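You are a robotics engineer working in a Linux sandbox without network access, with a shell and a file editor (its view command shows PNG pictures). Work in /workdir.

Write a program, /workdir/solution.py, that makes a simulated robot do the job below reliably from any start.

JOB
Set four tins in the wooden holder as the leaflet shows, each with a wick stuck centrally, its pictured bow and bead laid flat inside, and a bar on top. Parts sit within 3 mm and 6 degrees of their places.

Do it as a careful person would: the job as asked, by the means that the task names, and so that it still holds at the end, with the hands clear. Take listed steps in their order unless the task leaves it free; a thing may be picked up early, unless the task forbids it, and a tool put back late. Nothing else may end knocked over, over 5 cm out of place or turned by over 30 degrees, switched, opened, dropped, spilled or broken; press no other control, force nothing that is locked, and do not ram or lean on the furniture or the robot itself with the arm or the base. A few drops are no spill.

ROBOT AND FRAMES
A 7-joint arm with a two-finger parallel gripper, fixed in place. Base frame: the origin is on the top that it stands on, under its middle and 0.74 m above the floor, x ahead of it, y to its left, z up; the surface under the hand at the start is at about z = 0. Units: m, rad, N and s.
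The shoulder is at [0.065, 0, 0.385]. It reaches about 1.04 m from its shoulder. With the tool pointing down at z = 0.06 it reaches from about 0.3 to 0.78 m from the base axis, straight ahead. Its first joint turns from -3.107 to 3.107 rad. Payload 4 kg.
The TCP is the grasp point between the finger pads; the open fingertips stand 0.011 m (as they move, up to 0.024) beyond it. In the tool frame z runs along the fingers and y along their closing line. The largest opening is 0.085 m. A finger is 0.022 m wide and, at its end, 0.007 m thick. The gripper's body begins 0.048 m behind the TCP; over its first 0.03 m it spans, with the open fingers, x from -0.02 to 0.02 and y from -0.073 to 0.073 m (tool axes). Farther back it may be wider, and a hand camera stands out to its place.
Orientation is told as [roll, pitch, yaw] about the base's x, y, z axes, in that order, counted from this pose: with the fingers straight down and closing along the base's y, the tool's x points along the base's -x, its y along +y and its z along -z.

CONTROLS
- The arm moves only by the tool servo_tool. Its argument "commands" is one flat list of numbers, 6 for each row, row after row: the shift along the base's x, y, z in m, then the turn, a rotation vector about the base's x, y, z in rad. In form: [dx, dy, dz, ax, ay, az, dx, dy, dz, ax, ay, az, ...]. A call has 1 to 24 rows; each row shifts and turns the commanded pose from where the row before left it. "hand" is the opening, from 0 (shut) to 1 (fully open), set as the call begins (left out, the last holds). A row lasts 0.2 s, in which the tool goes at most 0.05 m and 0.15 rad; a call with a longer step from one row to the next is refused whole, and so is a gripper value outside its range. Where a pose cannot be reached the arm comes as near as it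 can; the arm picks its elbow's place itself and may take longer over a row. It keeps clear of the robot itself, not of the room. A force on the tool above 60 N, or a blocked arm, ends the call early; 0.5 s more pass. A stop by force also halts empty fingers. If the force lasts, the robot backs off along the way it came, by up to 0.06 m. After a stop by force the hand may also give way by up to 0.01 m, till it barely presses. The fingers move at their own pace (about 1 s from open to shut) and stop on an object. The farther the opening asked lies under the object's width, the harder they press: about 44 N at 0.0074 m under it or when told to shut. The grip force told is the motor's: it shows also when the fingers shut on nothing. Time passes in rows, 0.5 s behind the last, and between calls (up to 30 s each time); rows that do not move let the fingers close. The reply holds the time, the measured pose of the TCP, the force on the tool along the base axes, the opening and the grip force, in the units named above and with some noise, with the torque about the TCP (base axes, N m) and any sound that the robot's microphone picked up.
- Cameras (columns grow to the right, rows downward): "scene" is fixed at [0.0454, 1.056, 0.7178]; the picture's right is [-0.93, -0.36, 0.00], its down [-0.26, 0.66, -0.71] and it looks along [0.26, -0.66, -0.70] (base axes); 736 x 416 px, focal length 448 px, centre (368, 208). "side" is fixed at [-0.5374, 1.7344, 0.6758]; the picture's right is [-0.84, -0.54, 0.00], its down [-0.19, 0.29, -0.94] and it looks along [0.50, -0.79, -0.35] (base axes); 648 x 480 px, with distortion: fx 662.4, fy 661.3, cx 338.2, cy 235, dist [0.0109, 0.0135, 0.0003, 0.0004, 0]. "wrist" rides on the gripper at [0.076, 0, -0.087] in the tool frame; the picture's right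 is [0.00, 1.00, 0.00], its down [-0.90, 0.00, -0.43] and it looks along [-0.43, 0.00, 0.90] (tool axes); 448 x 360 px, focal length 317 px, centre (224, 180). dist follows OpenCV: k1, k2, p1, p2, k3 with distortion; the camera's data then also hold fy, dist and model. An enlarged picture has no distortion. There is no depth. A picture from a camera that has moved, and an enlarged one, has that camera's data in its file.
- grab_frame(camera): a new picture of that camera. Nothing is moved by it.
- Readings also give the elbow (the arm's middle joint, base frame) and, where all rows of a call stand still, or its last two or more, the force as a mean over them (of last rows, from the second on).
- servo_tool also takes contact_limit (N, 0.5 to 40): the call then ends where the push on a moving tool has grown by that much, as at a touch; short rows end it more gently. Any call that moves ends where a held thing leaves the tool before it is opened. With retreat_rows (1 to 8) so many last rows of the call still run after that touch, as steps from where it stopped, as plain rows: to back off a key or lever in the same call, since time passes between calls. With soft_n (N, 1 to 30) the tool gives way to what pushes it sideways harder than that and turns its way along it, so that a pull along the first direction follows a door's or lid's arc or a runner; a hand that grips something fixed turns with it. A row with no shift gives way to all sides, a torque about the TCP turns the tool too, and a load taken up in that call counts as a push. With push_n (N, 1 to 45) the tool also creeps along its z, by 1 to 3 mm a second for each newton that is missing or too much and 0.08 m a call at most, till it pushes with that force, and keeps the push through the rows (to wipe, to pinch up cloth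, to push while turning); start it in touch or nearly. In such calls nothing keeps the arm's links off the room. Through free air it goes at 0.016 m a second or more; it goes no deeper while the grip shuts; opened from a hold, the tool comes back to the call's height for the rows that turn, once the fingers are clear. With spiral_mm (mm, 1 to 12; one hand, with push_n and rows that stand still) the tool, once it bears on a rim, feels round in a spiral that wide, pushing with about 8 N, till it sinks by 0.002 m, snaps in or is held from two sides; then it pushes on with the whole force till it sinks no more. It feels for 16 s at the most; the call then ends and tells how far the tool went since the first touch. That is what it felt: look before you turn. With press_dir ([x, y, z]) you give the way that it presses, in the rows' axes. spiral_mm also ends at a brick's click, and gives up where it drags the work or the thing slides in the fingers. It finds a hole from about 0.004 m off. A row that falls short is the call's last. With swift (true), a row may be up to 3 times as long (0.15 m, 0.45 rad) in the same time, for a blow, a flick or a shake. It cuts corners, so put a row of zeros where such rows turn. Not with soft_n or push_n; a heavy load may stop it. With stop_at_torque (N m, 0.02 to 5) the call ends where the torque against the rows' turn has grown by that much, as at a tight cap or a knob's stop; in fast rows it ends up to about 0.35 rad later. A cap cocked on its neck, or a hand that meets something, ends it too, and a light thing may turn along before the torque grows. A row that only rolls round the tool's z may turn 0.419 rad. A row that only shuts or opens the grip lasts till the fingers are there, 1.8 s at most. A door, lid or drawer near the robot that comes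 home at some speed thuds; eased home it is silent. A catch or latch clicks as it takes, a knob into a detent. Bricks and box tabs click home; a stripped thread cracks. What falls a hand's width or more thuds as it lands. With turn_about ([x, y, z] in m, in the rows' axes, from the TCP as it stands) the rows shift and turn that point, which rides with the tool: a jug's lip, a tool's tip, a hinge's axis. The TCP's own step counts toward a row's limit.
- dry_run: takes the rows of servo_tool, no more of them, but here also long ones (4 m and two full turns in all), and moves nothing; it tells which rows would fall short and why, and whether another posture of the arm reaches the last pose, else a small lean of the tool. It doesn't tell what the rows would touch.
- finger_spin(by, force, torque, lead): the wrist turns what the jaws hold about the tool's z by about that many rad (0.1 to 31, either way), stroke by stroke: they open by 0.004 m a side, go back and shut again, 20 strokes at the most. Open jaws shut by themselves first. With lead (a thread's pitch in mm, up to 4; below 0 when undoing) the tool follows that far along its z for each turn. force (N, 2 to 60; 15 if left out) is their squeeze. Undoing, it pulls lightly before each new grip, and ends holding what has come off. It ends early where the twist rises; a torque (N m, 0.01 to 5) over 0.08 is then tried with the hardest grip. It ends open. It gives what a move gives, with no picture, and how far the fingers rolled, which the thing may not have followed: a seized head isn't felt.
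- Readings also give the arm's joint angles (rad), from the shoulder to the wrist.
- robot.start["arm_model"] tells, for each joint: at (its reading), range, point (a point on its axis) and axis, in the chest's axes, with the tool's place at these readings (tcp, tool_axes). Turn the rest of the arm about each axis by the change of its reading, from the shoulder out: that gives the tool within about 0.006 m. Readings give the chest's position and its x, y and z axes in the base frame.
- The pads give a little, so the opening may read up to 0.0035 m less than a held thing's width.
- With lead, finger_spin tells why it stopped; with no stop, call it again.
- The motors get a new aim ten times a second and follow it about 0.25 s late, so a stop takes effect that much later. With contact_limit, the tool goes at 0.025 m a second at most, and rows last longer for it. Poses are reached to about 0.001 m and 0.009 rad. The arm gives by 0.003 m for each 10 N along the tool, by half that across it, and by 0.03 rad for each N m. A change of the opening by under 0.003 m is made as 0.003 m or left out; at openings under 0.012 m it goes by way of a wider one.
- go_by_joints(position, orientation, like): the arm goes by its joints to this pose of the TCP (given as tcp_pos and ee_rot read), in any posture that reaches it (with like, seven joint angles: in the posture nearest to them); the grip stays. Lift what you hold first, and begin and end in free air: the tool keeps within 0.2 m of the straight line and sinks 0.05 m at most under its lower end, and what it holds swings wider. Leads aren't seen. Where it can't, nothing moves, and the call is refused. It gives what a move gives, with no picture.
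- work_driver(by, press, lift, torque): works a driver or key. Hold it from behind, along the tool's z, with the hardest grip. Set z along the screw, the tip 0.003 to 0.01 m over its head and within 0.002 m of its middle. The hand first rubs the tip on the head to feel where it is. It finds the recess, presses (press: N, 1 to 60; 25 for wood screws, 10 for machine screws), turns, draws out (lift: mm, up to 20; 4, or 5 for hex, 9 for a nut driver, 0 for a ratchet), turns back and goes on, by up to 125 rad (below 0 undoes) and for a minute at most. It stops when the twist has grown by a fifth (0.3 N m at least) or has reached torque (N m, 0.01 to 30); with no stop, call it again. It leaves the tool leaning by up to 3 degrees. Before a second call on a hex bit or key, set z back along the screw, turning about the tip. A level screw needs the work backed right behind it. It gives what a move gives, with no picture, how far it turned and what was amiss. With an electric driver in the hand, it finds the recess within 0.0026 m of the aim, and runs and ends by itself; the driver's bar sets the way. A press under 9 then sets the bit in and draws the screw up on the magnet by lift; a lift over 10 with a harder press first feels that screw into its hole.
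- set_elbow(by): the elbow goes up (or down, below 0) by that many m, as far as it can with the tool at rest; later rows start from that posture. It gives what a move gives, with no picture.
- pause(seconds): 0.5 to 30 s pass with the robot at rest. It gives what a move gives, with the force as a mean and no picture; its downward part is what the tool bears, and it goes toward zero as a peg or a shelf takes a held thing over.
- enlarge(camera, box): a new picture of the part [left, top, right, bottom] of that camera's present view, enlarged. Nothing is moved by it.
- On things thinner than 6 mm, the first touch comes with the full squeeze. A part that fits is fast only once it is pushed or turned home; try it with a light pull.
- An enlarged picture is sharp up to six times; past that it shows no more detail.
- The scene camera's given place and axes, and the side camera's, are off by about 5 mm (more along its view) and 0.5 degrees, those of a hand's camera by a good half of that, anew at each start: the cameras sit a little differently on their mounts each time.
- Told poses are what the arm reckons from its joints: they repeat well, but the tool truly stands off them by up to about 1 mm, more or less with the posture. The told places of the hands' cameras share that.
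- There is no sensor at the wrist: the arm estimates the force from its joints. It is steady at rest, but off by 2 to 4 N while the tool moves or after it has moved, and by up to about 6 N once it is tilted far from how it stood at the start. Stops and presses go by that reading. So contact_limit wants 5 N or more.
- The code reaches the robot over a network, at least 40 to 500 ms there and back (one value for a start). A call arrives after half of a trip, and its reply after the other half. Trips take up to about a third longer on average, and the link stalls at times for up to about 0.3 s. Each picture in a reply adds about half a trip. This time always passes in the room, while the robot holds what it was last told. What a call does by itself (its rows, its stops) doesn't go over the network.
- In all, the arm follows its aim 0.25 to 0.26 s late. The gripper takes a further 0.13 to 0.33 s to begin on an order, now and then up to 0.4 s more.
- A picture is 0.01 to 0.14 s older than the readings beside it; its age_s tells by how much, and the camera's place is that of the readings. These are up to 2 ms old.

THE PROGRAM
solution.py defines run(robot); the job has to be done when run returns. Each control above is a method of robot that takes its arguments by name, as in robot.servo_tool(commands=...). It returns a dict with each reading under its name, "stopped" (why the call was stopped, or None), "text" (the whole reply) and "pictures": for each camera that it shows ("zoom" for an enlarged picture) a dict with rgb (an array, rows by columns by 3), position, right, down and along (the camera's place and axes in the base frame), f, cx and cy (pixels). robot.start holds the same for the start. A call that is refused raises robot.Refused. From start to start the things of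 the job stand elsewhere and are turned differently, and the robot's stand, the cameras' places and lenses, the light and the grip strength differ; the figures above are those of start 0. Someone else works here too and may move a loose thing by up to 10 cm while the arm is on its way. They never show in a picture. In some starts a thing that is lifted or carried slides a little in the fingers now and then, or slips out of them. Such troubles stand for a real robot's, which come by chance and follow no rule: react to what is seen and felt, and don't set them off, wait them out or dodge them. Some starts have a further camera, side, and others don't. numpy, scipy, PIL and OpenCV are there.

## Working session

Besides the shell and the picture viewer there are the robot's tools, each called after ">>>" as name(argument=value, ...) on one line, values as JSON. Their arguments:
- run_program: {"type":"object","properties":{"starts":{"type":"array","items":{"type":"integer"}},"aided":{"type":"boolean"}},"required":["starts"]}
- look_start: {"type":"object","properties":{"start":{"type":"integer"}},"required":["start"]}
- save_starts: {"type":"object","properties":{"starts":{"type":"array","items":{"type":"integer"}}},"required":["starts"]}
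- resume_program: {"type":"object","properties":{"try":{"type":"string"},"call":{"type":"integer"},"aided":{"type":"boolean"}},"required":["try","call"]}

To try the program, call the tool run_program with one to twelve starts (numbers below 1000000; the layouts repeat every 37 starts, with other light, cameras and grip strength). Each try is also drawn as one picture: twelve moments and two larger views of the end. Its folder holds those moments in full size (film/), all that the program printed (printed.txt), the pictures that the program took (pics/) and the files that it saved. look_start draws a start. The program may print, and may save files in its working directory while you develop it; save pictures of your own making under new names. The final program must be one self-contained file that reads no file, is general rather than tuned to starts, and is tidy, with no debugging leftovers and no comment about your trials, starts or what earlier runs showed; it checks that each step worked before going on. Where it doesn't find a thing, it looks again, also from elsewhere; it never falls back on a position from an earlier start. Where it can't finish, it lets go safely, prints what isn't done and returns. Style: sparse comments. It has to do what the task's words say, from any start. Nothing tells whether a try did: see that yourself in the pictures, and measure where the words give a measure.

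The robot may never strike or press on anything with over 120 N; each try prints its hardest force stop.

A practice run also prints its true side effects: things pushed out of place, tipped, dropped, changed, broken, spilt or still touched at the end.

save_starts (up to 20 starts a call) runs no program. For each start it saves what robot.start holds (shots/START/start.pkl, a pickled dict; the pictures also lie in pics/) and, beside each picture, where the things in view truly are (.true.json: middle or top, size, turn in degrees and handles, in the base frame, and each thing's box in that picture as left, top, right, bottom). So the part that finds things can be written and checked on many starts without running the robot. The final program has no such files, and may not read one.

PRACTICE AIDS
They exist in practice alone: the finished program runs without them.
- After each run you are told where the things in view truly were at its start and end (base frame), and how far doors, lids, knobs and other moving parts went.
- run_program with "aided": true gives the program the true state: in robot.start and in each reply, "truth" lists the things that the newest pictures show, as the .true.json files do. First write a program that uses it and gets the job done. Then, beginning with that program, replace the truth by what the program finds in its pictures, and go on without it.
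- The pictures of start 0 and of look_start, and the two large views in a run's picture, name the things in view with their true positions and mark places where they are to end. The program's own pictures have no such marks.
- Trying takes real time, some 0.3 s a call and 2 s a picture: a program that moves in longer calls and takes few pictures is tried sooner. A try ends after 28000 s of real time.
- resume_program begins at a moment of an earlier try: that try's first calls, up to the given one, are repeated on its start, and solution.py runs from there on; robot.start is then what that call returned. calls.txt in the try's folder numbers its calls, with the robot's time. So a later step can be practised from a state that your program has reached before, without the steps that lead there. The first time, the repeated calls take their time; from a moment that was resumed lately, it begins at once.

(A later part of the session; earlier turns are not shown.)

```bash
cd /workdir && cat src/d_find.py
```

```text
# ---------------------------------------------------------------- finding the parts

@dataclass(eq=False)
class Part:
    kind: str
    foot: np.ndarray  # the middle of its underside
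    yaw: float = 0.0  # along a bar; from a bow's tails to its knot
    axis: np.ndarray = field(default_factory=UP.copy)  # from a wick's tab to its tip
    tone: np.ndarray = None
    score: float = 0.0
    placed: bool = False

    @property
    def frame(self):
        return Frame(self.foot, self.yaw)

    @property
    def middle(self):
        return self.foot + self.axis * {"tin": TIN_H, "wick": WICK_H, "bar": BAR_H, "bow": BOW_H, "bead": 2 * BEAD_MID}[self.kind] / 2

    @property
    def lying(self):
        return self.axis[2] < 0.7


class Palette:
    """The tones of the bench, the wood, the labels' paper and their inks, in this light."""

    def __init__(self, views, holder):
        grid = Grid(holder, 0.28, 0.001)
        tones, count = mosaic(views, grid, HOLDER_TOP, lambda view: view.tone)

        def middle(mask):
            return np.median(tones[mask & (count > 0)], axis=0)

        self.bench = middle(abs(grid.local).max(-1) > 0.11)
        self.wood = middle(holder_pattern(grid.local) > 0)
        inks = [[ndimage.binary_erosion(mask) for mask in label_ink(grid.local - label)] for label in LABELS]
        self.inks = {"bead": [middle(disc) for disc, _ in inks], "bow": [middle(symbol) for _, symbol in inks]}
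        paper = tones[np.any([np.all(abs(grid.local - label) < LABEL_HALF, -1) for label in LABELS], 0)]
        self.paper = np.median(paper[paper[:, 0] > np.percentile(paper[:, 0], 70)], axis=0)

    @staticmethod
    def off(view, tone):
        return np.hypot(view.tone[..., 1] - tone[1], view.tone[..., 2] - tone[2])

    def bare(self, view):
        return ramp(self.off(view, self.bench), 0.1, 0.06)

    def wooden(self, view):
        return ramp(self.off(view, self.wood), 0.24, 0.14)

    def grey(self, view):
        return ramp(self.off(view, self.paper), 0.2, 0.15) * (1 - self.bare(view))

    def creamy(self, view):
        return ramp(self.off(view, self.paper + [0, -0.01, -0.1]), 0.3, 0.15)

    def gaudy(self, view):
        plain = np.minimum.reduce([self.off(view, tone) for tone in (self.bench, self.wood, self.paper)])
        dark = np.median(view.tone[::4, ::4, 0]) - view.tone[..., 0]
        return np.maximum(ramp(plain, 0.17, 0.3), ramp(dark, 0.5, 0.8))


def mean_under(image, mask):
    kernel = np.float32(mask)
    return cv2.filter2D(image, -1, kernel / kernel.sum(), borderType=cv2.BORDER_REPLICATE)


def summits(scores, least, spacing):
    """(row, column) of the local maxima above `least`, the best first."""
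    rows, cols = np.nonzero((scores > least) & (scores == ndimage.maximum_filter(scores, 5)))
    found = []
    for k in np.argsort(-scores[rows, cols])[:3000]:
        if all(np.hypot(rows[k] - r, cols[k] - c) > spacing for r, c in found):
            found.append((rows[k], cols[k]))
    return found


def best_turn(step, half, yaws, score):
    """For each cell the best of score(local) over the yaws, and that yaw."""
    patch = Grid(Frame(np.zeros(3)), half, step).points(0)
    best, angle = None, 0.0
    for yaw in yaws:
        scores = score(Frame(np.zeros(3), yaw).into(patch))
        best = scores if best is None else np.maximum(best, scores)
        angle = np.where(scores >= best, yaw, angle)
    return best, angle


def inside(local, half):
    return np.all(abs(local) <= half, -1)


def spot_tins(views, area, palette):
    grid = Grid(*area, 0.002)
    grey, count = mosaic(views, grid, 0.022, palette.grey)
    grey[count == 0] = 1
    radius = np.linalg.norm(Grid(grid.frame, 0.04, grid.step).local, axis=-1)
    scores = mean_under(grey, radius < 0.025) - mean_under(grey, (radius > 0.032) & (radius < 0.038))
    return [Part("tin", grid.place(col, row), score=scores[row, col]) for row, col in summits(scores, 0.5, 20)]


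def spot_bars(views, area, palette, holder):
    grid = Grid(*area, 0.0015)
    wood, _ = mosaic(views, grid, 0.009, palette.wooden)
    local = holder.into(grid.points(0))
    wood[np.all((local > HOLDER_LOW - 0.001) & (local < HOLDER_HIGH + 0.001), -1)] = 0
    scores, yaws = best_turn(grid.step, 0.047, np.radians(np.arange(0, 180, 5)), lambda local: (
        mean_under(wood, inside(local, BAR_HALF))
        - mean_under(wood, inside(local, BAR_HALF + 0.007) & ~inside(local, BAR_HALF + 0.002))))
    return [Part("bar", grid.place(col, row), grid.frame.yaw + yaws[row, col], score=scores[row, col])
            for row, col in summits(scores, 0.5, 12)]


def spot_trinkets(views, area, palette, holder):
    """Bows and beads, told apart by their shape."""
    grid = Grid(*area, 0.0008)
    gaudy, _ = mosaic(views, grid, 0.009, palette.gaudy)
    tones, _ = mosaic(views, grid, 0.009, lambda view: view.tone)
    blobs, _ = ndimage.label(cv2.morphologyEx(np.uint8(gaudy > 0.5), cv2.MORPH_OPEN, np.ones((3, 3))))
    found = []
    for k, box in enumerate(ndimage.find_objects(blobs), 1):
        mask = ndimage.binary_fill_holes(blobs[box] == k)
        if not 110e-6 < mask.sum() * grid.step ** 2 < 340e-6:
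            continue
        cells = np.argwhere(mask)[:, ::-1] + [box[1].start, box[0].start]
        sizes, ways = np.linalg.eigh(np.cov(cells.T * grid.step))
        short, long = np.sqrt(sizes)
        foot = grid.place(*cells.mean(0))
        if any(inside(holder.into(foot) - label, LABEL_HALF) for label in LABELS) or short < 0.0023 or long > 0.008:
            continue
        tone = np.median(tones[box][ndimage.binary_erosion(mask)], axis=0)
        found.append(Part("bow" if long > 1.3 * short else "bead", foot, grid.frame.yaw + heading(ways[:, 0]), tone=tone))
    return found


def ridge(middle, left, right):
    """How much the middle stands out from both its sides, from 0 to 1."""
    weights = np.float32([1, 4, 4])
    strength = np.maximum(((middle - left) * (middle - right)) @ weights, 0)
    return strength / (strength + 0.06 ** 2)


def spot_standing_wicks(views, area, palette):
    """An upright line runs toward the point below the camera in every picture."""
    grid = Grid(*area, 0.001)
    total, count = 0.0, 0.0
    for view in views:
        pixels = np.float32(np.indices(view.free.shape)[::-1]).transpose(1, 2, 0)
        away = pixels - view.project(at_height(view.position, 0.0))
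        side = away[..., ::-1] * [1, -1] / (np.linalg.norm(away, axis=-1, keepdims=True) + 1e-6)
        side = np.float32(side * 0.0025 * view.scale(view.ray_to(view.centre, 0.03)))
        sides = (cv2.remap(view.tone, np.float32(pixels + s * side), None, cv2.INTER_LINEAR,
                           borderMode=cv2.BORDER_REPLICATE) for s in (1, -1))
        lines = cv2.dilate(ridge(view.tone, *sides) * palette.creamy(view), np.ones((3, 3)))
        heights = np.linspace(0.017, 0.052, 6)
        seen = (view.warp(grid, heights[0], view.free) > 0.99) & (view.warp(grid, heights[-1], view.free) > 0.99)
        total = total + seen * np.mean([view.warp(grid, z, lines) for z in heights], axis=0) ** 2
        count = count + seen
    scores = np.float32(total / (count + 0.5))
    return [Part("wick", grid.place(col, row), score=scores[row, col]) for row, col in summits(scores, 0.2, 5)]


def spot_lying_wicks(views, area, palette):
    """Thin, level lines of about a wick's length; either end may be the tab."""
    found = []
    for view in views:
        grid = Grid(Frame(view.ray_to(view.centre, 0.0)), 0.16, 0.0008)
        tone = view.warp(grid, 0.006, view.tone)
        gate = ndimage.binary_erosion(view.warp(grid, 0.006, view.free) > 0.99, iterations=5)
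        gate = gate * view.warp(grid, 0.006, palette.creamy(view))
        patch = Grid(grid.frame, 0.04, grid.step).points(0)
        best, angle = np.zeros(grid.shape, np.float32), np.zeros(grid.shape)
        for yaw in np.radians(np.arange(0, 180, 6)):
            side = unit(yaw + np.pi / 2)[:2] * 0.0024 / grid.step
            lines = ridge(tone, *(cv2.warpAffine(tone, np.c_[np.eye(2), s * side], grid.shape) for s in (1, -1))) * gate
            along, across = np.moveaxis(Frame(grid.frame.origin, yaw).into(patch), -1, 0)
            scores = (mean_under(lines, (abs(across) < 0.0005) & (abs(along) < 0.021))
                      - 1.5 * mean_under(lines, (abs(across) < 0.0005) & (abs(abs(along) - 0.036) < 0.004)))
            angle = np.where(scores > best, yaw, angle)
            best = np.maximum(best, scores)
        for row, col in summits(best, 0.4, 15):
            middle, axis = grid.place(col, row, 0.006), unit(angle[row, col])
            if abs(area[0].into(middle)).max() < area[1]:
                found.append(Part("wick", middle - axis * WICK_H / 2, axis=axis, score=best[row, col]))
    return found


def square_to(axis):
    """Two unit vectors at right angles to an axis."""
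    first = np.cross(axis, UP if abs(axis[2]) < 0.7 else unit(0))
    return np.array([first, np.cross(axis, first)]) / np.linalg.norm(first)


def circle(axis, radius, n):
    return ring(radius, 0, n)[:, :2] @ square_to(axis)


def tab_ring(foot, axis, n):
    return foot + 0.0008 * axis + circle(axis, TAB_R, n)


def loop(points):
    """A closed curve as points and tangents."""
    return points, np.roll(points, -1, 0) - np.roll(points, 1, 0)


LINE, EDGE, HUE = None, (1, 6, 6), (0.05, 6, 6)


def trace(view, points, tangents, mark, reach):
    """Looks across an outline for a thin LINE, an EDGE or a change of HUE; gives pixels, normals and weights."""
    pixels = view.project(points)
    along = view.project(points + 1e-4 * tangents / np.linalg.norm(tangents, axis=1, keepdims=True)) - pixels
    scale, step = view.scale(points.mean(0)), 0.0002
    length = np.linalg.norm(along, axis=1)
    normals = along[:, ::-1] * [1, -1] / (length[:, None] + 1e-9)
    pad, n = 13, int(round(reach / step))
    offsets = np.arange(-n - pad, n + pad + 1) * step
    probes = np.float32(np.clip(pixels[:, None] + normals[:, None] * (offsets * scale)[:, None], -9, 9e3))
    tone = cv2.remap(view.tone, probes, None, cv2.INTER_LINEAR)
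    usable = cv2.remap(view.free, probes, None, cv2.INTER_LINEAR).min(1) > 0.99
    if mark is LINE:
        middle, side = ndimage.uniform_filter1d(tone, 9, axis=1), ndimage.uniform_filter1d(tone, 3, axis=1)
        strength = ((middle - np.roll(side, 11, 1)) * (middle - np.roll(side, -11, 1))) @ [1, 4, 4]
        usable &= length > 0.17e-4 * scale
    else:
        width = max(2, int(round(1 / scale / step)))
        strength = (np.roll(tone, width, 1) - np.roll(tone, -width, 1)) ** 2 @ mark
    strength, offsets = np.sqrt(np.maximum(strength, 0))[:, pad - 1:1 - pad], offsets[pad - 1:1 - pad]
    tops = (strength[:, 1:-1] >= strength[:, :-2]) & (strength[:, 1:-1] >= strength[:, 2:])
    k = 1 + np.argmax(tops * strength[:, 1:-1] * (1 - 0.6 * (offsets[1:-1] / reach) ** 2), axis=1)
    rows = np.arange(len(k))
    a, top, b = (strength[rows, k + d] for d in (-1, 0, 1))
    found = offsets[k] + step * np.clip(0.5 * (b - a) / np.maximum(2 * top - a - b, 1e-9), -1, 1)
    weights = tops[rows, k - 1] * ramp(top, 0.04, 0.14)
    return pixels + normals * (found * scale)[:, None], normals / scale, np.where(usable, weights, np.nan)


def fit_outline(views, model, start, spread, reaches):
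    """Fits model(x, view), a list of (points, tangents, mark), to the pictures.

    Gives x and, for each item of the list, the share of it that the pictures bear out.
    """
    x = start = np.array(start, float)
    if not views:
        return x, [0.0, 0.0]
    for reach in reaches:
        traces = [[trace(view, *curve, reach) for curve in model(x, view)] for view in views]
        weights = np.nan_to_num(np.concatenate([t[2] for row in traces for t in row]))

        def misses(y):
            return np.concatenate([((view.project(curve[0]) - t[0]) * t[1]).sum(1)
                                   for view, row in zip(views, traces) for curve, t in zip(model(y, view), row)])

        miss = misses(x)
        slopes = np.column_stack([(misses(x + 0.01 * d) - miss) * 100 for d in np.diag(spread)])
        step = np.zeros(len(x))
        for _ in range(8):
            trust = weights / (1 + ((miss + slopes @ step) / max(0.0003, reach / 3)) ** 2) ** 2 / 0.0008 ** 2
            step = -np.linalg.solve((slopes.T * trust) @ slopes + np.eye(len(x)),
                                    (slopes.T * trust) @ miss + (x - start) / spread)
        x = x + step * spread
    shares = []
    for curves in zip(*[[trace(view, *curve, 0.0008)[2] for curve in model(x, view)] for view in views]):
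        weights = np.concatenate(curves)
        shares.append(np.nansum(weights) / max(np.isfinite(weights).sum(), 0.4 * len(curves[0])))
    return x, shares


def showing(views, point):
    """The views that show a place, the steepest first."""
    views = [view for view in views if view.sees(point + ring(0.006, 0, 4)).all()]
    return sorted(views, key=lambda view: apart(view.position, point))


def tipped(axis, by):
    """The axis tipped by two small angles."""
    axis = axis + np.asarray(by) @ square_to(axis)
    return axis / np.linalg.norm(axis)


def stem_line(foot, axis, spots):
    return foot + np.outer(spots, axis), np.tile(axis, (len(spots), 1)), LINE


def fit_wick(views, wick, reaches=(0.003, 0.0015, 0.001), lift=0.003, sway=0.03, held=False):
    """The wick as the pictures show it, scored by its tab and, unless the fingers hide that, its stem."""
    def model(x, view):
        axis = tipped(wick.axis, x[3:])
        tab = (*loop(tab_ring(x[:3], axis, 32)), EDGE)
        return [tab] if held else [tab, stem_line(x[:3], axis, np.linspace(0.01, WICK_H - 0.003, 16))]

    x, shares = fit_outline(views, model, [*wick.foot, 0, 0], np.array([0.005, 0.005, lift, sway, sway]), reaches)
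    axis = tipped(wick.axis, x[3:])
    return replace(wick, foot=x[:3], axis=axis, yaw=heading(axis) if wick.lying else wick.yaw, score=np.prod(shares))


def fit_lying_wick(views, wick):
    """Fits the stem, then looks along its line for the tab and the tip."""
    x, shares = fit_outline(views, lambda x, view: [stem_line(x[:3], tipped(wick.axis, x[3:]), np.linspace(-0.016, 0.016, 14))],
                            [*wick.middle, 0, 0], np.array([0.005, 0.005, 0.003, 0.1, 0.1]), (0.004, 0.002, 0.001))
    middle, axis = x[:3], tipped(wick.axis, x[3:])
    if shares[0] < 0.6 or not 0 < middle[2] < 0.025:
        return replace(wick, score=0.0)
    spots = np.arange(-55, 56) * 0.001
    across = np.cross(axis, UP)

    def borne_out(points, tangents, mark):
        points = (middle + points + spots[:, None, None] * axis).reshape(-1, 3)
        weights = np.array([trace(view, points, np.tile(tangents, (len(spots), 1)), mark, 0.0008)[2] for view in views])
        weights = weights.reshape(len(views), len(spots), -1)
        return np.nansum(weights, (0, 2)) / np.maximum(np.isfinite(weights).sum((0, 2)), 1)

    stem = borne_out(np.zeros((1, 3)), axis[None], LINE)
    tab = borne_out(*loop(tab_ring(np.zeros(3), axis, 16)), EDGE)
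    beside = borne_out(np.outer([-0.013, -0.011, 0.011, 0.013], across), np.tile(across, (4, 1)), EDGE)
    options = []
    for way in (1, -1):
        for k in range(11, 44):
            line_from_tab, at = stem[::way][k:], k if way > 0 else -1 - k
            score = (line_from_tab[10:51].mean() * tab[at] * (1 - 0.6 * beside[at])
                     * (1 - 0.8 * line_from_tab[57:65].mean()) * (1 - 0.8 * stem[::way][k - 11:k - 4].mean()))
            options.append((score, spots[at], way))
    score, spot, way = max(options)
    found = fit_wick(views, replace(wick, foot=middle + spot * axis, axis=way * axis), (0.0015, 0.001), 0.002, 0.05)
    return replace(found, score=score)


def fit_tin(views, tin, reaches=(0.005, 0.0025, 0.001)):
    def model(x, view):
        return [(*loop(at_height(x, tin.foot[2]) + ring(TIN_R, TIN_H - 0.0004, 60)), HUE)]

    x, shares = fit_outline(views, model, tin.foot[:2], np.array([0.01, 0.01]), reaches)
    return replace(tin, foot=at_height(x, tin.foot[2]), score=shares[0])


def fit_bar(views, bar, reaches=(0.0035, 0.002, 0.001)):
    """Fits the edges of a bar's top and its hole."""
    def model(x, view):
        frame, top = Frame(x, x[2]), bar.foot[2] + BAR_H
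        sides = frame.out(list(itertools.product(np.linspace(-0.034, 0.034, 16), (-BAR_HALF[1], BAR_HALF[1]))), top)
        ends = frame.out(list(itertools.product((-BAR_HALF[0], BAR_HALF[0]), (-0.004, 0, 0.004))), top)
        return [(sides, np.tile(unit(x[2]), (len(sides), 1)), EDGE), (*loop(frame.out([0, 0], top) + ring(0.003, 0, 20)), EDGE),
                (ends, np.tile(unit(x[2] + np.pi / 2), (len(ends), 1)), EDGE)]

    x, shares = fit_outline(views, model, [*bar.foot[:2], bar.yaw], np.array([0.01, 0.01, 0.2]), reaches)
    return replace(bar, foot=at_height(x, bar.foot[2]), yaw=x[2], score=min(shares[:2]))


# Ellipsoids: middle (x, y, z), half-lengths, and turn about z. A bow's x runs from its tails to its knot.
BOW_LOBES = np.array([[0.0012, 0, 0.004, 0.0029, 0.0024, 0.004, 0]] + [
    [x, side * y, z, a, b, c, side * twist] for side in (1, -1) for x, y, z, a, b, c, twist in (
        (0.0, 0.0064, 0.0037, 0.003, 0.0049, 0.0036, 0.23),
        (0.003, 0.0061, 0.0037, 0.0031, 0.0052, 0.0036, -0.42),
        (-0.0036, 0.0037, 0.0024, 0.0016, 0.0038, 0.0018, 0.85))])
BEAD_LOBES = np.array([[0, 0, BEAD_MID, BEAD_R - 0.0002, BEAD_R - 0.0002, BEAD_R - 0.0003, 0]])


def cover(lobes, place, eye, rays):
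    """How far each ray lies inside the shape, from 0 to 1."""
    frame, depth = Frame(place, place[3]), -np.ones(len(rays))
    for lobe in lobes:
        squash = turn(-UP * (frame.yaw + lobe[6])) / lobe[3:6, None]
        start, ways = squash @ (eye - frame.out(lobe[:2], place[2] + lobe[2])), rays @ squash.T
        miss = np.sqrt(np.maximum(start @ start - (ways @ start) ** 2 / (ways ** 2).sum(1), 0))
        depth = np.maximum(depth, (1 - miss) * lobe[3:6].mean())
    return 0.5 + 0.5 * np.tanh(depth / 0.0004)


def contour(lobes, part, view, hidden):
    """Points and tangents, from the part's foot, of its outline as a view shows it."""
    place, points, tangents = np.append(part.foot, part.yaw), [], []
    for k, lobe in enumerate(lobes):
        stretch, middle = turn(UP * (part.yaw + lobe[6])) * lobe[3:6], part.frame.out(lobe[:2], part.foot[2] + lobe[2])
        eye = np.linalg.solve(stretch, view.position - middle)
        rim, along = loop(middle + circle(eye / np.linalg.norm(eye), 1.0, 24 if len(lobes) > 1 else 60) @ stretch.T)
        shown = cover(np.delete(lobes, k, 0), place, view.position, rim - view.position) < 0.1
        shown &= view.sample(rim, hidden) < 0.01
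        points.append(rim[shown] - part.foot)
        tangents.append(along[shown])
    return np.vstack(points), np.vstack(tangents)


def fit_trinket(views, part, palette, wicks=()):
    """Fits a bow or a bead, by its colour and, in close-ups, its outline; wicks may stand before it."""
    lobes, sights, hidden = BOW_LOBES if part.kind == "bow" else BEAD_LOBES, [], {}
    points = Grid(Frame(part.foot), 0.018, 0.0005).points(part.middle[2])
    for view in views:
        hidden[view] = np.zeros(view.free.shape, bool)
        for wick in wicks:
            if apart(wick.foot, view.position) < apart(part.foot, view.position) or wick.lying:
                hidden[view] |= view.outline(np.vstack([wick.foot + s * wick.axis + ring(0.002, 0, 8) for s in (0.004, WICK_H)]))
        tone, seen = view.sample(points, view.tone), view.sees(points) & (view.sample(points, hidden[view]) < 0.01)
        if seen.sum() < 300:
            continue
        vivid = np.linalg.norm((part.tone - palette.paper)[1:])
        alike = ramp(np.linalg.norm((tone - part.tone)[..., 1:], axis=-1) / max(vivid, 0.5), 0.55, 0.35)
        if vivid < 0.3:
            darkest, usual = np.percentile(tone[seen][:, 0], [3, 70])
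            alike = alike * ramp((tone[..., 0] - darkest) / max(usual - darkest, 0.5), 0.55, 0.35) * (darkest < usual - 0.5)
        alike = np.maximum(alike, ndimage.binary_fill_holes(alike > 0.5) & (alike <= 0.5))
        sights.append((view.position, (points - view.position)[seen], alike[seen]))
    if not any(alike.any() for *_, alike in sights):
        return replace(part, score=0.0)
    coloured = np.concatenate([alike for *_, alike in sights])

    def shape(x):
        return np.concatenate([cover(lobes, np.array([x[0], x[1], part.foot[2], x[2]]), eye, rays) for eye, rays, _ in sights])

    def by_outline(start):
        curves = {view: contour(lobes, replace(part, foot=at_height(start, part.foot[2]), yaw=start[2]), view, hidden[view])
                  for view in views}

        def model(x, view):
            spin = turn((x[2] - start[2]) * UP).T
            return [(at_height(x, part.foot[2]) + curves[view][0] @ spin, curves[view][1] @ spin, EDGE)]

        x, shares = fit_outline([view for view in views if len(curves[view][0]) > 8], model, start,
                                np.array([0.003, 0.003, 0.15 if part.kind == "bow" else 1e-4]), (0.0015, 0.001, 0.0007))
        return shares[0] * (shape(x) @ coloured) / max(shape(x).sum(), 1), x

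    starts = [np.array([*part.foot[:2], part.yaw + a]) for a in ((0, np.pi) if part.kind == "bow" else (0,))]
    fits = [least_squares(lambda x: shape(x) - coloured, start, x_scale=[0.001, 0.001, 0.1], max_nfev=25) for start in starts]
    x = min(fits, key=lambda fit: fit.cost).x
    if views[0].scale(part.foot) > 4000:
        score, x = max(by_outline(starts[0]), by_outline(x), key=lambda fit: fit[0])
    else:
        score = np.minimum(shape(x), coloured).sum() / np.maximum(shape(x), coloured).sum()
    return replace(part, foot=at_height(x, part.foot[2]), yaw=wrap(x[2]) if part.kind == "bow" else part.yaw, score=score)
```

```bash
cd /workdir && cat src/e_world.py src/f_grips.py
```

```text
# ---------------------------------------------------------------- what stands on the bench

STAND = np.array([-0.083, -0.123, 0.058]), np.array([0.123, 0.223, 0.101])
POLE = np.array([-0.085, 0.145, 0.0]), np.array([-0.015, 0.215, 0.7])
TRAY_HALF, TRAY_FLOOR, TRAY_RIM = np.array([0.097, 0.054]), 0.004, 0.008
CARD_HALF, CARD_TOP = np.array([0.092, 0.0225]), 0.006
LEAFLET_WIDTH, LEAFLET_HEIGHT, LEAFLET_SLOPE = 0.42, 0.3, np.radians(62)


def find_slab(views, area, palette, half):
    """A pale-edged, flat rectangle of the given size, or None."""
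    grid = Grid(*area, 0.0025)
    edge, count = mosaic(views, grid, 0.007, palette.grey)
    taken, _ = mosaic(views, grid, 0.007, lambda view: 1 - palette.bare(view))
    taken[count == 0] = 0.5
    scores, yaws = best_turn(grid.step, 0.125, np.radians(np.arange(0, 180, 2)), lambda local: (
        mean_under(edge, inside(local, half) & ~inside(local, half - 0.004)) / 3
        + mean_under(taken, inside(local, half)) * 2 / 3
        - mean_under(taken, inside(local, half + 0.008) & ~inside(local, half + 0.001))))
    for row, col in summits(scores, 0.65, 20):
        return Frame(grid.place(col, row), grid.frame.yaw + yaws[row, col])
    return None


def find_leaflet(views, holder, palette):
    """The middle of the leaflet's foot, with x pointing behind it, or None."""
    grid = Grid(holder, 0.6, 0.004)
    bare, count = mosaic(views, grid, 0.002, palette.bare)
    grey, _ = mosaic(views, grid, 0.002, palette.grey)
    sheet = np.float32((count > 0) * grey * (1 - bare))

    def score(local):
        depth, along = local[..., 0], abs(local[..., 1]) - LEAFLET_WIDTH / 2
        return (mean_under(sheet, (abs(depth - 0.005) < 0.005) & (along < 0))
                + mean_under(bare, (abs(depth + 0.005) < 0.005) & (along < 0))
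                + mean_under(bare, (abs(depth - 0.005) < 0.005) & (abs(along - 0.02) < 0.02)) / 2) / 2.5

    scores, yaws = best_turn(grid.step, 0.26, np.radians(np.arange(0, 360, 1.5)), score)
    for row, col in summits(scores, 0.8, 30):
        return Frame(grid.place(col, row), holder.yaw + yaws[row, col])
    return None


def lies_on(frame, half, points):
    return inside(frame.into(points), half) if frame else np.zeros(np.shape(points)[:-1], bool)


def shell(low, high, step):
    points = lattice(low, high, step)
    return points[np.any(np.isclose(points, low) | np.isclose(points, high), axis=1)]


def body_points(part):
    if part.kind == "wick":
        return np.vstack([part.foot + np.outer(np.linspace(0, WICK_H, 15), part.axis), tab_ring(part.foot, part.axis, 12)])
    if part.kind == "tin":
        return part.foot + np.vstack([ring(TIN_R, TIN_H, 48), ring(0.026, TIN_H / 2), ring(TIN_FOOT_R, 0)])
    if part.kind == "bead":
        return part.foot + np.vstack([ring(BEAD_R, BEAD_MID, 10), ring(0.004, 2 * BEAD_MID - 0.001, 5)])
    half, top = (BAR_HALF, BAR_H) if part.kind == "bar" else (BOW_HALF, BOW_H)
    return part.frame.out(lattice(-half, half, 0.005), part.foot[2] + top)


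def box_gap(local, boxes):
    """The least distance of points from the boxes; below 0 inside one."""
    least = 1.0
    for low, high in boxes:
        beyond = np.maximum(np.subtract(low, local), local - high)
        worst = beyond.max(1)
        k = worst < min(least, 0.04)
        if k.any():
            least = min(least, np.where(worst[k] < 0, worst[k], np.linalg.norm(np.maximum(beyond[k], 0), axis=1)).min())
    return min(least, 0.04)


class World:
    """The holder, the tray, the loose parts and whatever else is in the hand's way."""

    def __init__(self, views, holder):
        self.holder, self.area = holder, (holder, 0.45)
        self.palette = Palette(views, holder)
        self.leaflet = find_leaflet(views, holder, self.palette)
        self.parts = []
        self.map(views)

    def map(self, views):
        """Carves away all the space through which a camera has seen the bare top."""
        self.tray, self.card = (find_slab(views, self.area, self.palette, half) for half in (TRAY_HALF, CARD_HALF))
        self.grid = grid = Grid(self.holder, 0.6, 0.004)
        points = grid.points(0)
        clear = {view: cv2.erode(np.maximum(self.palette.bare(view), self.palette.wooden(view)), np.ones((2, 2)))
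                 for view in views}
        known = self.on_holder(points, 0.006) | lies_on(self.tray, TRAY_HALF + 0.006, points)
        known |= lies_on(self.card, CARD_HALF + 0.006, points)
        known |= np.all((points[..., :2] > STAND[0][:2] - 0.03) & (points[..., :2] < STAND[1][:2] + 0.03), -1)
        for tin in spot_tins(views, self.area, self.palette):
            if fit_tin(showing(views, tin.middle), tin).score > 0.4:
                known |= np.linalg.norm(points - tin.foot, axis=-1) < TIN_R + 0.012
        behind = np.zeros(grid.shape, bool)
        if self.leaflet:
            behind = inside(self.leaflet.into(points) - [0.15, 0], [0.152, LEAFLET_WIDTH / 2 + 0.004])

        share, count = mosaic(views, grid, 0.004, clear.get)
        solid = ndimage.binary_opening((share * count < 0.5) & ~known & ~behind, np.ones((5, 5)))
        self.heights = np.zeros(grid.shape)
        blobs, _ = ndimage.label(solid)
        big = np.bincount(blobs.ravel())[blobs] * grid.step ** 2 > 0.005
        levels = np.arange(0.008, 0.275, 0.012)
        cloud = []
        for z in levels:
            self.heights[solid] = z
            share, count = mosaic(views, grid, z, clear.get)
            above = solid & (share * count < 0.5) & (big | (z < 0.04))
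            skin = solid & ~ndimage.binary_erosion(above, iterations=2, border_value=1)
            cloud.append(points[::2, ::2][skin[::2, ::2]] + z * UP)
            solid = above
        self.heights[behind] = 0.3
        cloud += [shell(*STAND, 0.012), shell(*POLE, 0.02)]
        if self.leaflet:
            face = lattice((0, -LEAFLET_WIDTH / 2), (LEAFLET_HEIGHT, LEAFLET_WIDTH / 2), 0.008)
            cloud.append(self.leaflet.out(face * [np.cos(LEAFLET_SLOPE), 1]) + np.outer(face[:, 0] * np.sin(LEAFLET_SLOPE), UP))
        self.furniture = np.vstack(cloud)

        top = lattice(HOLDER_LOW, HOLDER_HIGH, 0.005)
        top = top[np.linalg.norm(top[:, None] - POCKETS, axis=2).min(1) > POCKET_R]
        low = [self.holder.out(top, HOLDER_TOP)]
        if self.card:
            low.append(self.card.out(lattice(-CARD_HALF, CARD_HALF, 0.005), CARD_TOP))
        if self.tray:
            low.append(self.tray.out(shell(-TRAY_HALF + 0.001, TRAY_HALF - 0.001, 0.004), TRAY_RIM))
        self.fixtures = np.vstack(low)

    def on_holder(self, points, margin=0.0):
        local = self.holder.into(points)
        return np.all((local > HOLDER_LOW - margin) & (local < HOLDER_HIGH + margin), -1)

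    def pocket(self, k):
        return self.holder.out(POCKETS[k], POCKET_FLOOR)

    def cell(self, point):
        col, row = np.clip(self.grid.cell(point).round().astype(int), 0, 2 * self.grid.mid)
        return row, col

    def cluttered(self, point):
        return self.heights[self.cell(point)] > 0

    def floor(self, point):
        """The height of what a small thing at this place rests on."""
        for tin in self.of("tin"):
            if apart(tin.foot, point) < TIN_R - 0.004:
                return tin.foot[2] + TIN_FLOOR
        if self.on_holder(point):
            return POCKET_FLOOR if min(apart(self.pocket(k), point) for k in range(4)) < POCKET_R else HOLDER_TOP
        if lies_on(self.tray, TRAY_HALF, point):
            return TRAY_FLOOR
        return CARD_TOP if lies_on(self.card, CARD_HALF, point) else 0.0

    def of(self, kind, placed=None):
        return [part for part in self.parts if part.kind == kind and placed in (None, part.placed)]

    def obstacles(self, skip=()):
        """A function that tells how near the hand, with its load, comes to anything."""
        small = np.vstack([self.fixtures] + [body_points(part) for part in self.parts if part not in skip])

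        def clearance(pose, gap, load=()):
            boxes = finger_boxes(gap) + body_boxes(gap) + list(load)
            least = lowest(pose, body_boxes(gap))
            for points, size in ((self.furniture, 0.005), (small, 0.001)):
                near = points[(abs(points - pose.out([0, 0, -0.13])) < 0.25).all(1)]
                local = pose.into(near)
                local = local[(abs(local[:, :2]) < 0.14).all(1) & (local[:, 2] < 0.11)]
                if len(local):
                    least = min(least, box_gap(local, boxes) - size)
            return least

        return clearance


# ---------------------------------------------------------------- ways to take a part

KNOT_X, BEAD_LEAN = 0.0013, np.radians(15)


@dataclass
class Grip:
    pose: Pose
    wide: float  # the opening on the way in and out
    width: float  # the opening on the part
    squeeze: float  # the opening asked
    cost: float
    direct: bool = False  # whether the part can go to its place in this grip
    rights: bool = False  # whether it serves to stand a lying wick up

    @property
    def hover(self):
        return self.pose.backed(0.065)


def pad_on(point, axes, gap, across=0.0, back=0.0):
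    """The pose that brings a spot between the pads, `back` from their tips, to a point."""
    return Pose(point - axes @ np.array([across, 0, tip_reach(gap) - back]), axes)


def pitched(side, degrees):
    """Tool axes leaning about the closing line; above 0 the hand leans away from its camera."""
    return tool_axes(side, np.radians(degrees), side + np.pi)


def low_corner(degrees):
    return -PAD_HALF * np.clip(degrees / 25, -1, 1)


def tips_at(pose, gaps, z):
    return pose.moved((z - min(lowest(pose, finger_boxes(gap)) for gap in gaps)) * UP)


def carried(pose, part, foot, yaw):
    """The pose that keeps the hand's hold on a part when that is at another place."""
    spin = turn((yaw - part.yaw) * UP)
    return Pose(foot + spin @ (pose.p - part.foot), spin @ pose.axes)


def all_round(count=24):
    return np.arange(count) * 2 * np.pi / count


def tin_grips(tin, world):
    for side, lean in itertools.product(all_round(), (0, 10, -10, 20, -20, 30, -30, 38, 45)):
        pose = pad_on(tin.foot + (TIN_H - 0.0005) * UP, pitched(side, lean), 0.057, back=0.0115)
        for wide in (0.072, 0.066):
            yield Grip(pose, wide, 0.0572, 0.054, abs(lean) / 30 + (wide < 0.07) * 0.5, direct=abs(lean) <= 30)


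def wick_grips(wick, world):
    if not wick.lying:
        for side, lean in itertools.product(all_round(), (0, 10, -10, 20, -20, 30, -30)):
            pose = pad_on(wick.foot + 0.042 * wick.axis, pitched(side, lean), 0.0023, back=0.01)
            yield Grip(pose, 0.018, 0.0023, 0.0, abs(lean) / 30, direct=lean == 0 and wick.axis[2] > np.cos(0.06))
        return
    for flip in (0, 1):
        side, sign = wick.yaw + flip * np.pi, 2 * flip - 1
        if wick.foot[2] < TAB_R + 0.0015 and world.floor(wick.foot + WICK_H * wick.axis) == 0 and wick.axis[2] < -0.08:
            for lean in (44, 40):
                pose = pad_on(wick.foot + 0.034 * wick.axis, pitched(side, sign * lean), 0.0023, low_corner(sign * lean))
                yield Grip(tips_at(pose, [0.0023], 0.0), 0.016, 0.0023, 0.0, (44 - lean) / 10 - 1, rights=True)
        for spot, lean, wide in itertools.product((0.02, 0.025, 0.03, 0.036, 0.044), (0, 15, -15, 30, -30), (0.014, 0.009)):
            point = wick.foot + spot * wick.axis
            pose = pad_on(point, pitched(side, lean), 0.0023, low_corner(lean))
            yield Grip(tips_at(pose, [0.0023], max(world.floor(point), point[2] - 0.003)), wide, 0.0023, 0.0,
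                       1.5 + abs(lean) / 30 + abs(spot - 0.025) * 30 + (wide < 0.01) * 0.4)


def bow_grips(bow, world):
    """The pads take the tips of the loops with their very edge, so that they fit into the tin."""
    for flip, lean in itertools.product((0, 1), (0, 8, -8, 16, -16, 24, -24)):
        side = bow.yaw + flip * np.pi
        edge = (1 - 2 * flip) if lean == 0 else -np.sign(lean)
        outward = edge * (1 - 2 * flip)
        corner = bow.frame.out([KNOT_X + outward * (0.0007 if lean == 0 else 0.003), 0], bow.foot[2] + 0.002)
        yield Grip(pad_on(corner, pitched(side, lean), 0.0229, edge * PAD_HALF), 0.032, 0.0229, 0.019,
                   abs(lean) / 30, direct=lean == 0)


def bead_grips(bead, world):
    """The pads take the bead with a corner; a slight lean keeps their other corner above the bow."""
    for side, lean in itertools.product(all_round(), (5, -5, 15, -15, 25, -25)):
        beyond = 0.0018 if abs(lean) == 5 else 0.003
        corner = bead.foot + (BEAD_MID - 0.0025) * UP - np.sign(lean) * beyond * unit(side)
        yield Grip(pad_on(corner, pitched(side, lean), 0.0148, -np.sign(lean) * PAD_HALF), 0.022, 0.0148, 0.011,
                   abs(lean) / 30 + 0.3 * (lean < 0), direct=abs(lean) == 5)


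def bar_grips(bar, world):
    for flip, lean, roll in itertools.product((0, np.pi), (0, 10, -10, 20, -20, 30, -30, 38, 44), (0, 12, -12)):
        for side, shifts, wide, width in ((bar.yaw + flip, (0, 0.015, -0.015, 0.028, -0.028), 0.026, 0.014),
                                          (bar.yaw + flip + np.pi / 2, (0, 0.005, -0.005), FULL_GAP, 0.076)):
            if roll and width > 0.02:
                continue
            axes = pitched(side, lean) @ turn([np.radians(roll), 0, 0])
            for shift in shifts:
                across = low_corner(lean) * (1 if width < 0.02 else 0.7)
                pose = pad_on(bar.foot + 0.004 * UP + shift * unit(side), axes, width, across)
                plain = not (lean or roll)
                yield Grip(tips_at(pose, (wide, width), bar.foot[2] + (0.004 if plain else 0.0015)), wide, width,
                           width - 0.003, abs(lean) / 30 + abs(roll) / 8 + abs(shift) * 20 + 0.5 * (width > 0.02),
                           direct=abs(lean) <= 10 and not roll and not shift and width < 0.02)


GRIPS = {"tin": tin_grips, "wick": wick_grips, "bow": bow_grips, "bead": bead_grips, "bar": bar_grips}


def strain(pose):
    return 0.5 * (pose.twist / 2.75) ** 4 + 0.3 * ramp(np.hypot(*pose.wrist[:2]), 0.28, 0.25)


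def risk(room):
    return 1.5 * ramp(room, 0.007, 0.0) + (4 - 1000 * room if room < 0 else 0)
```

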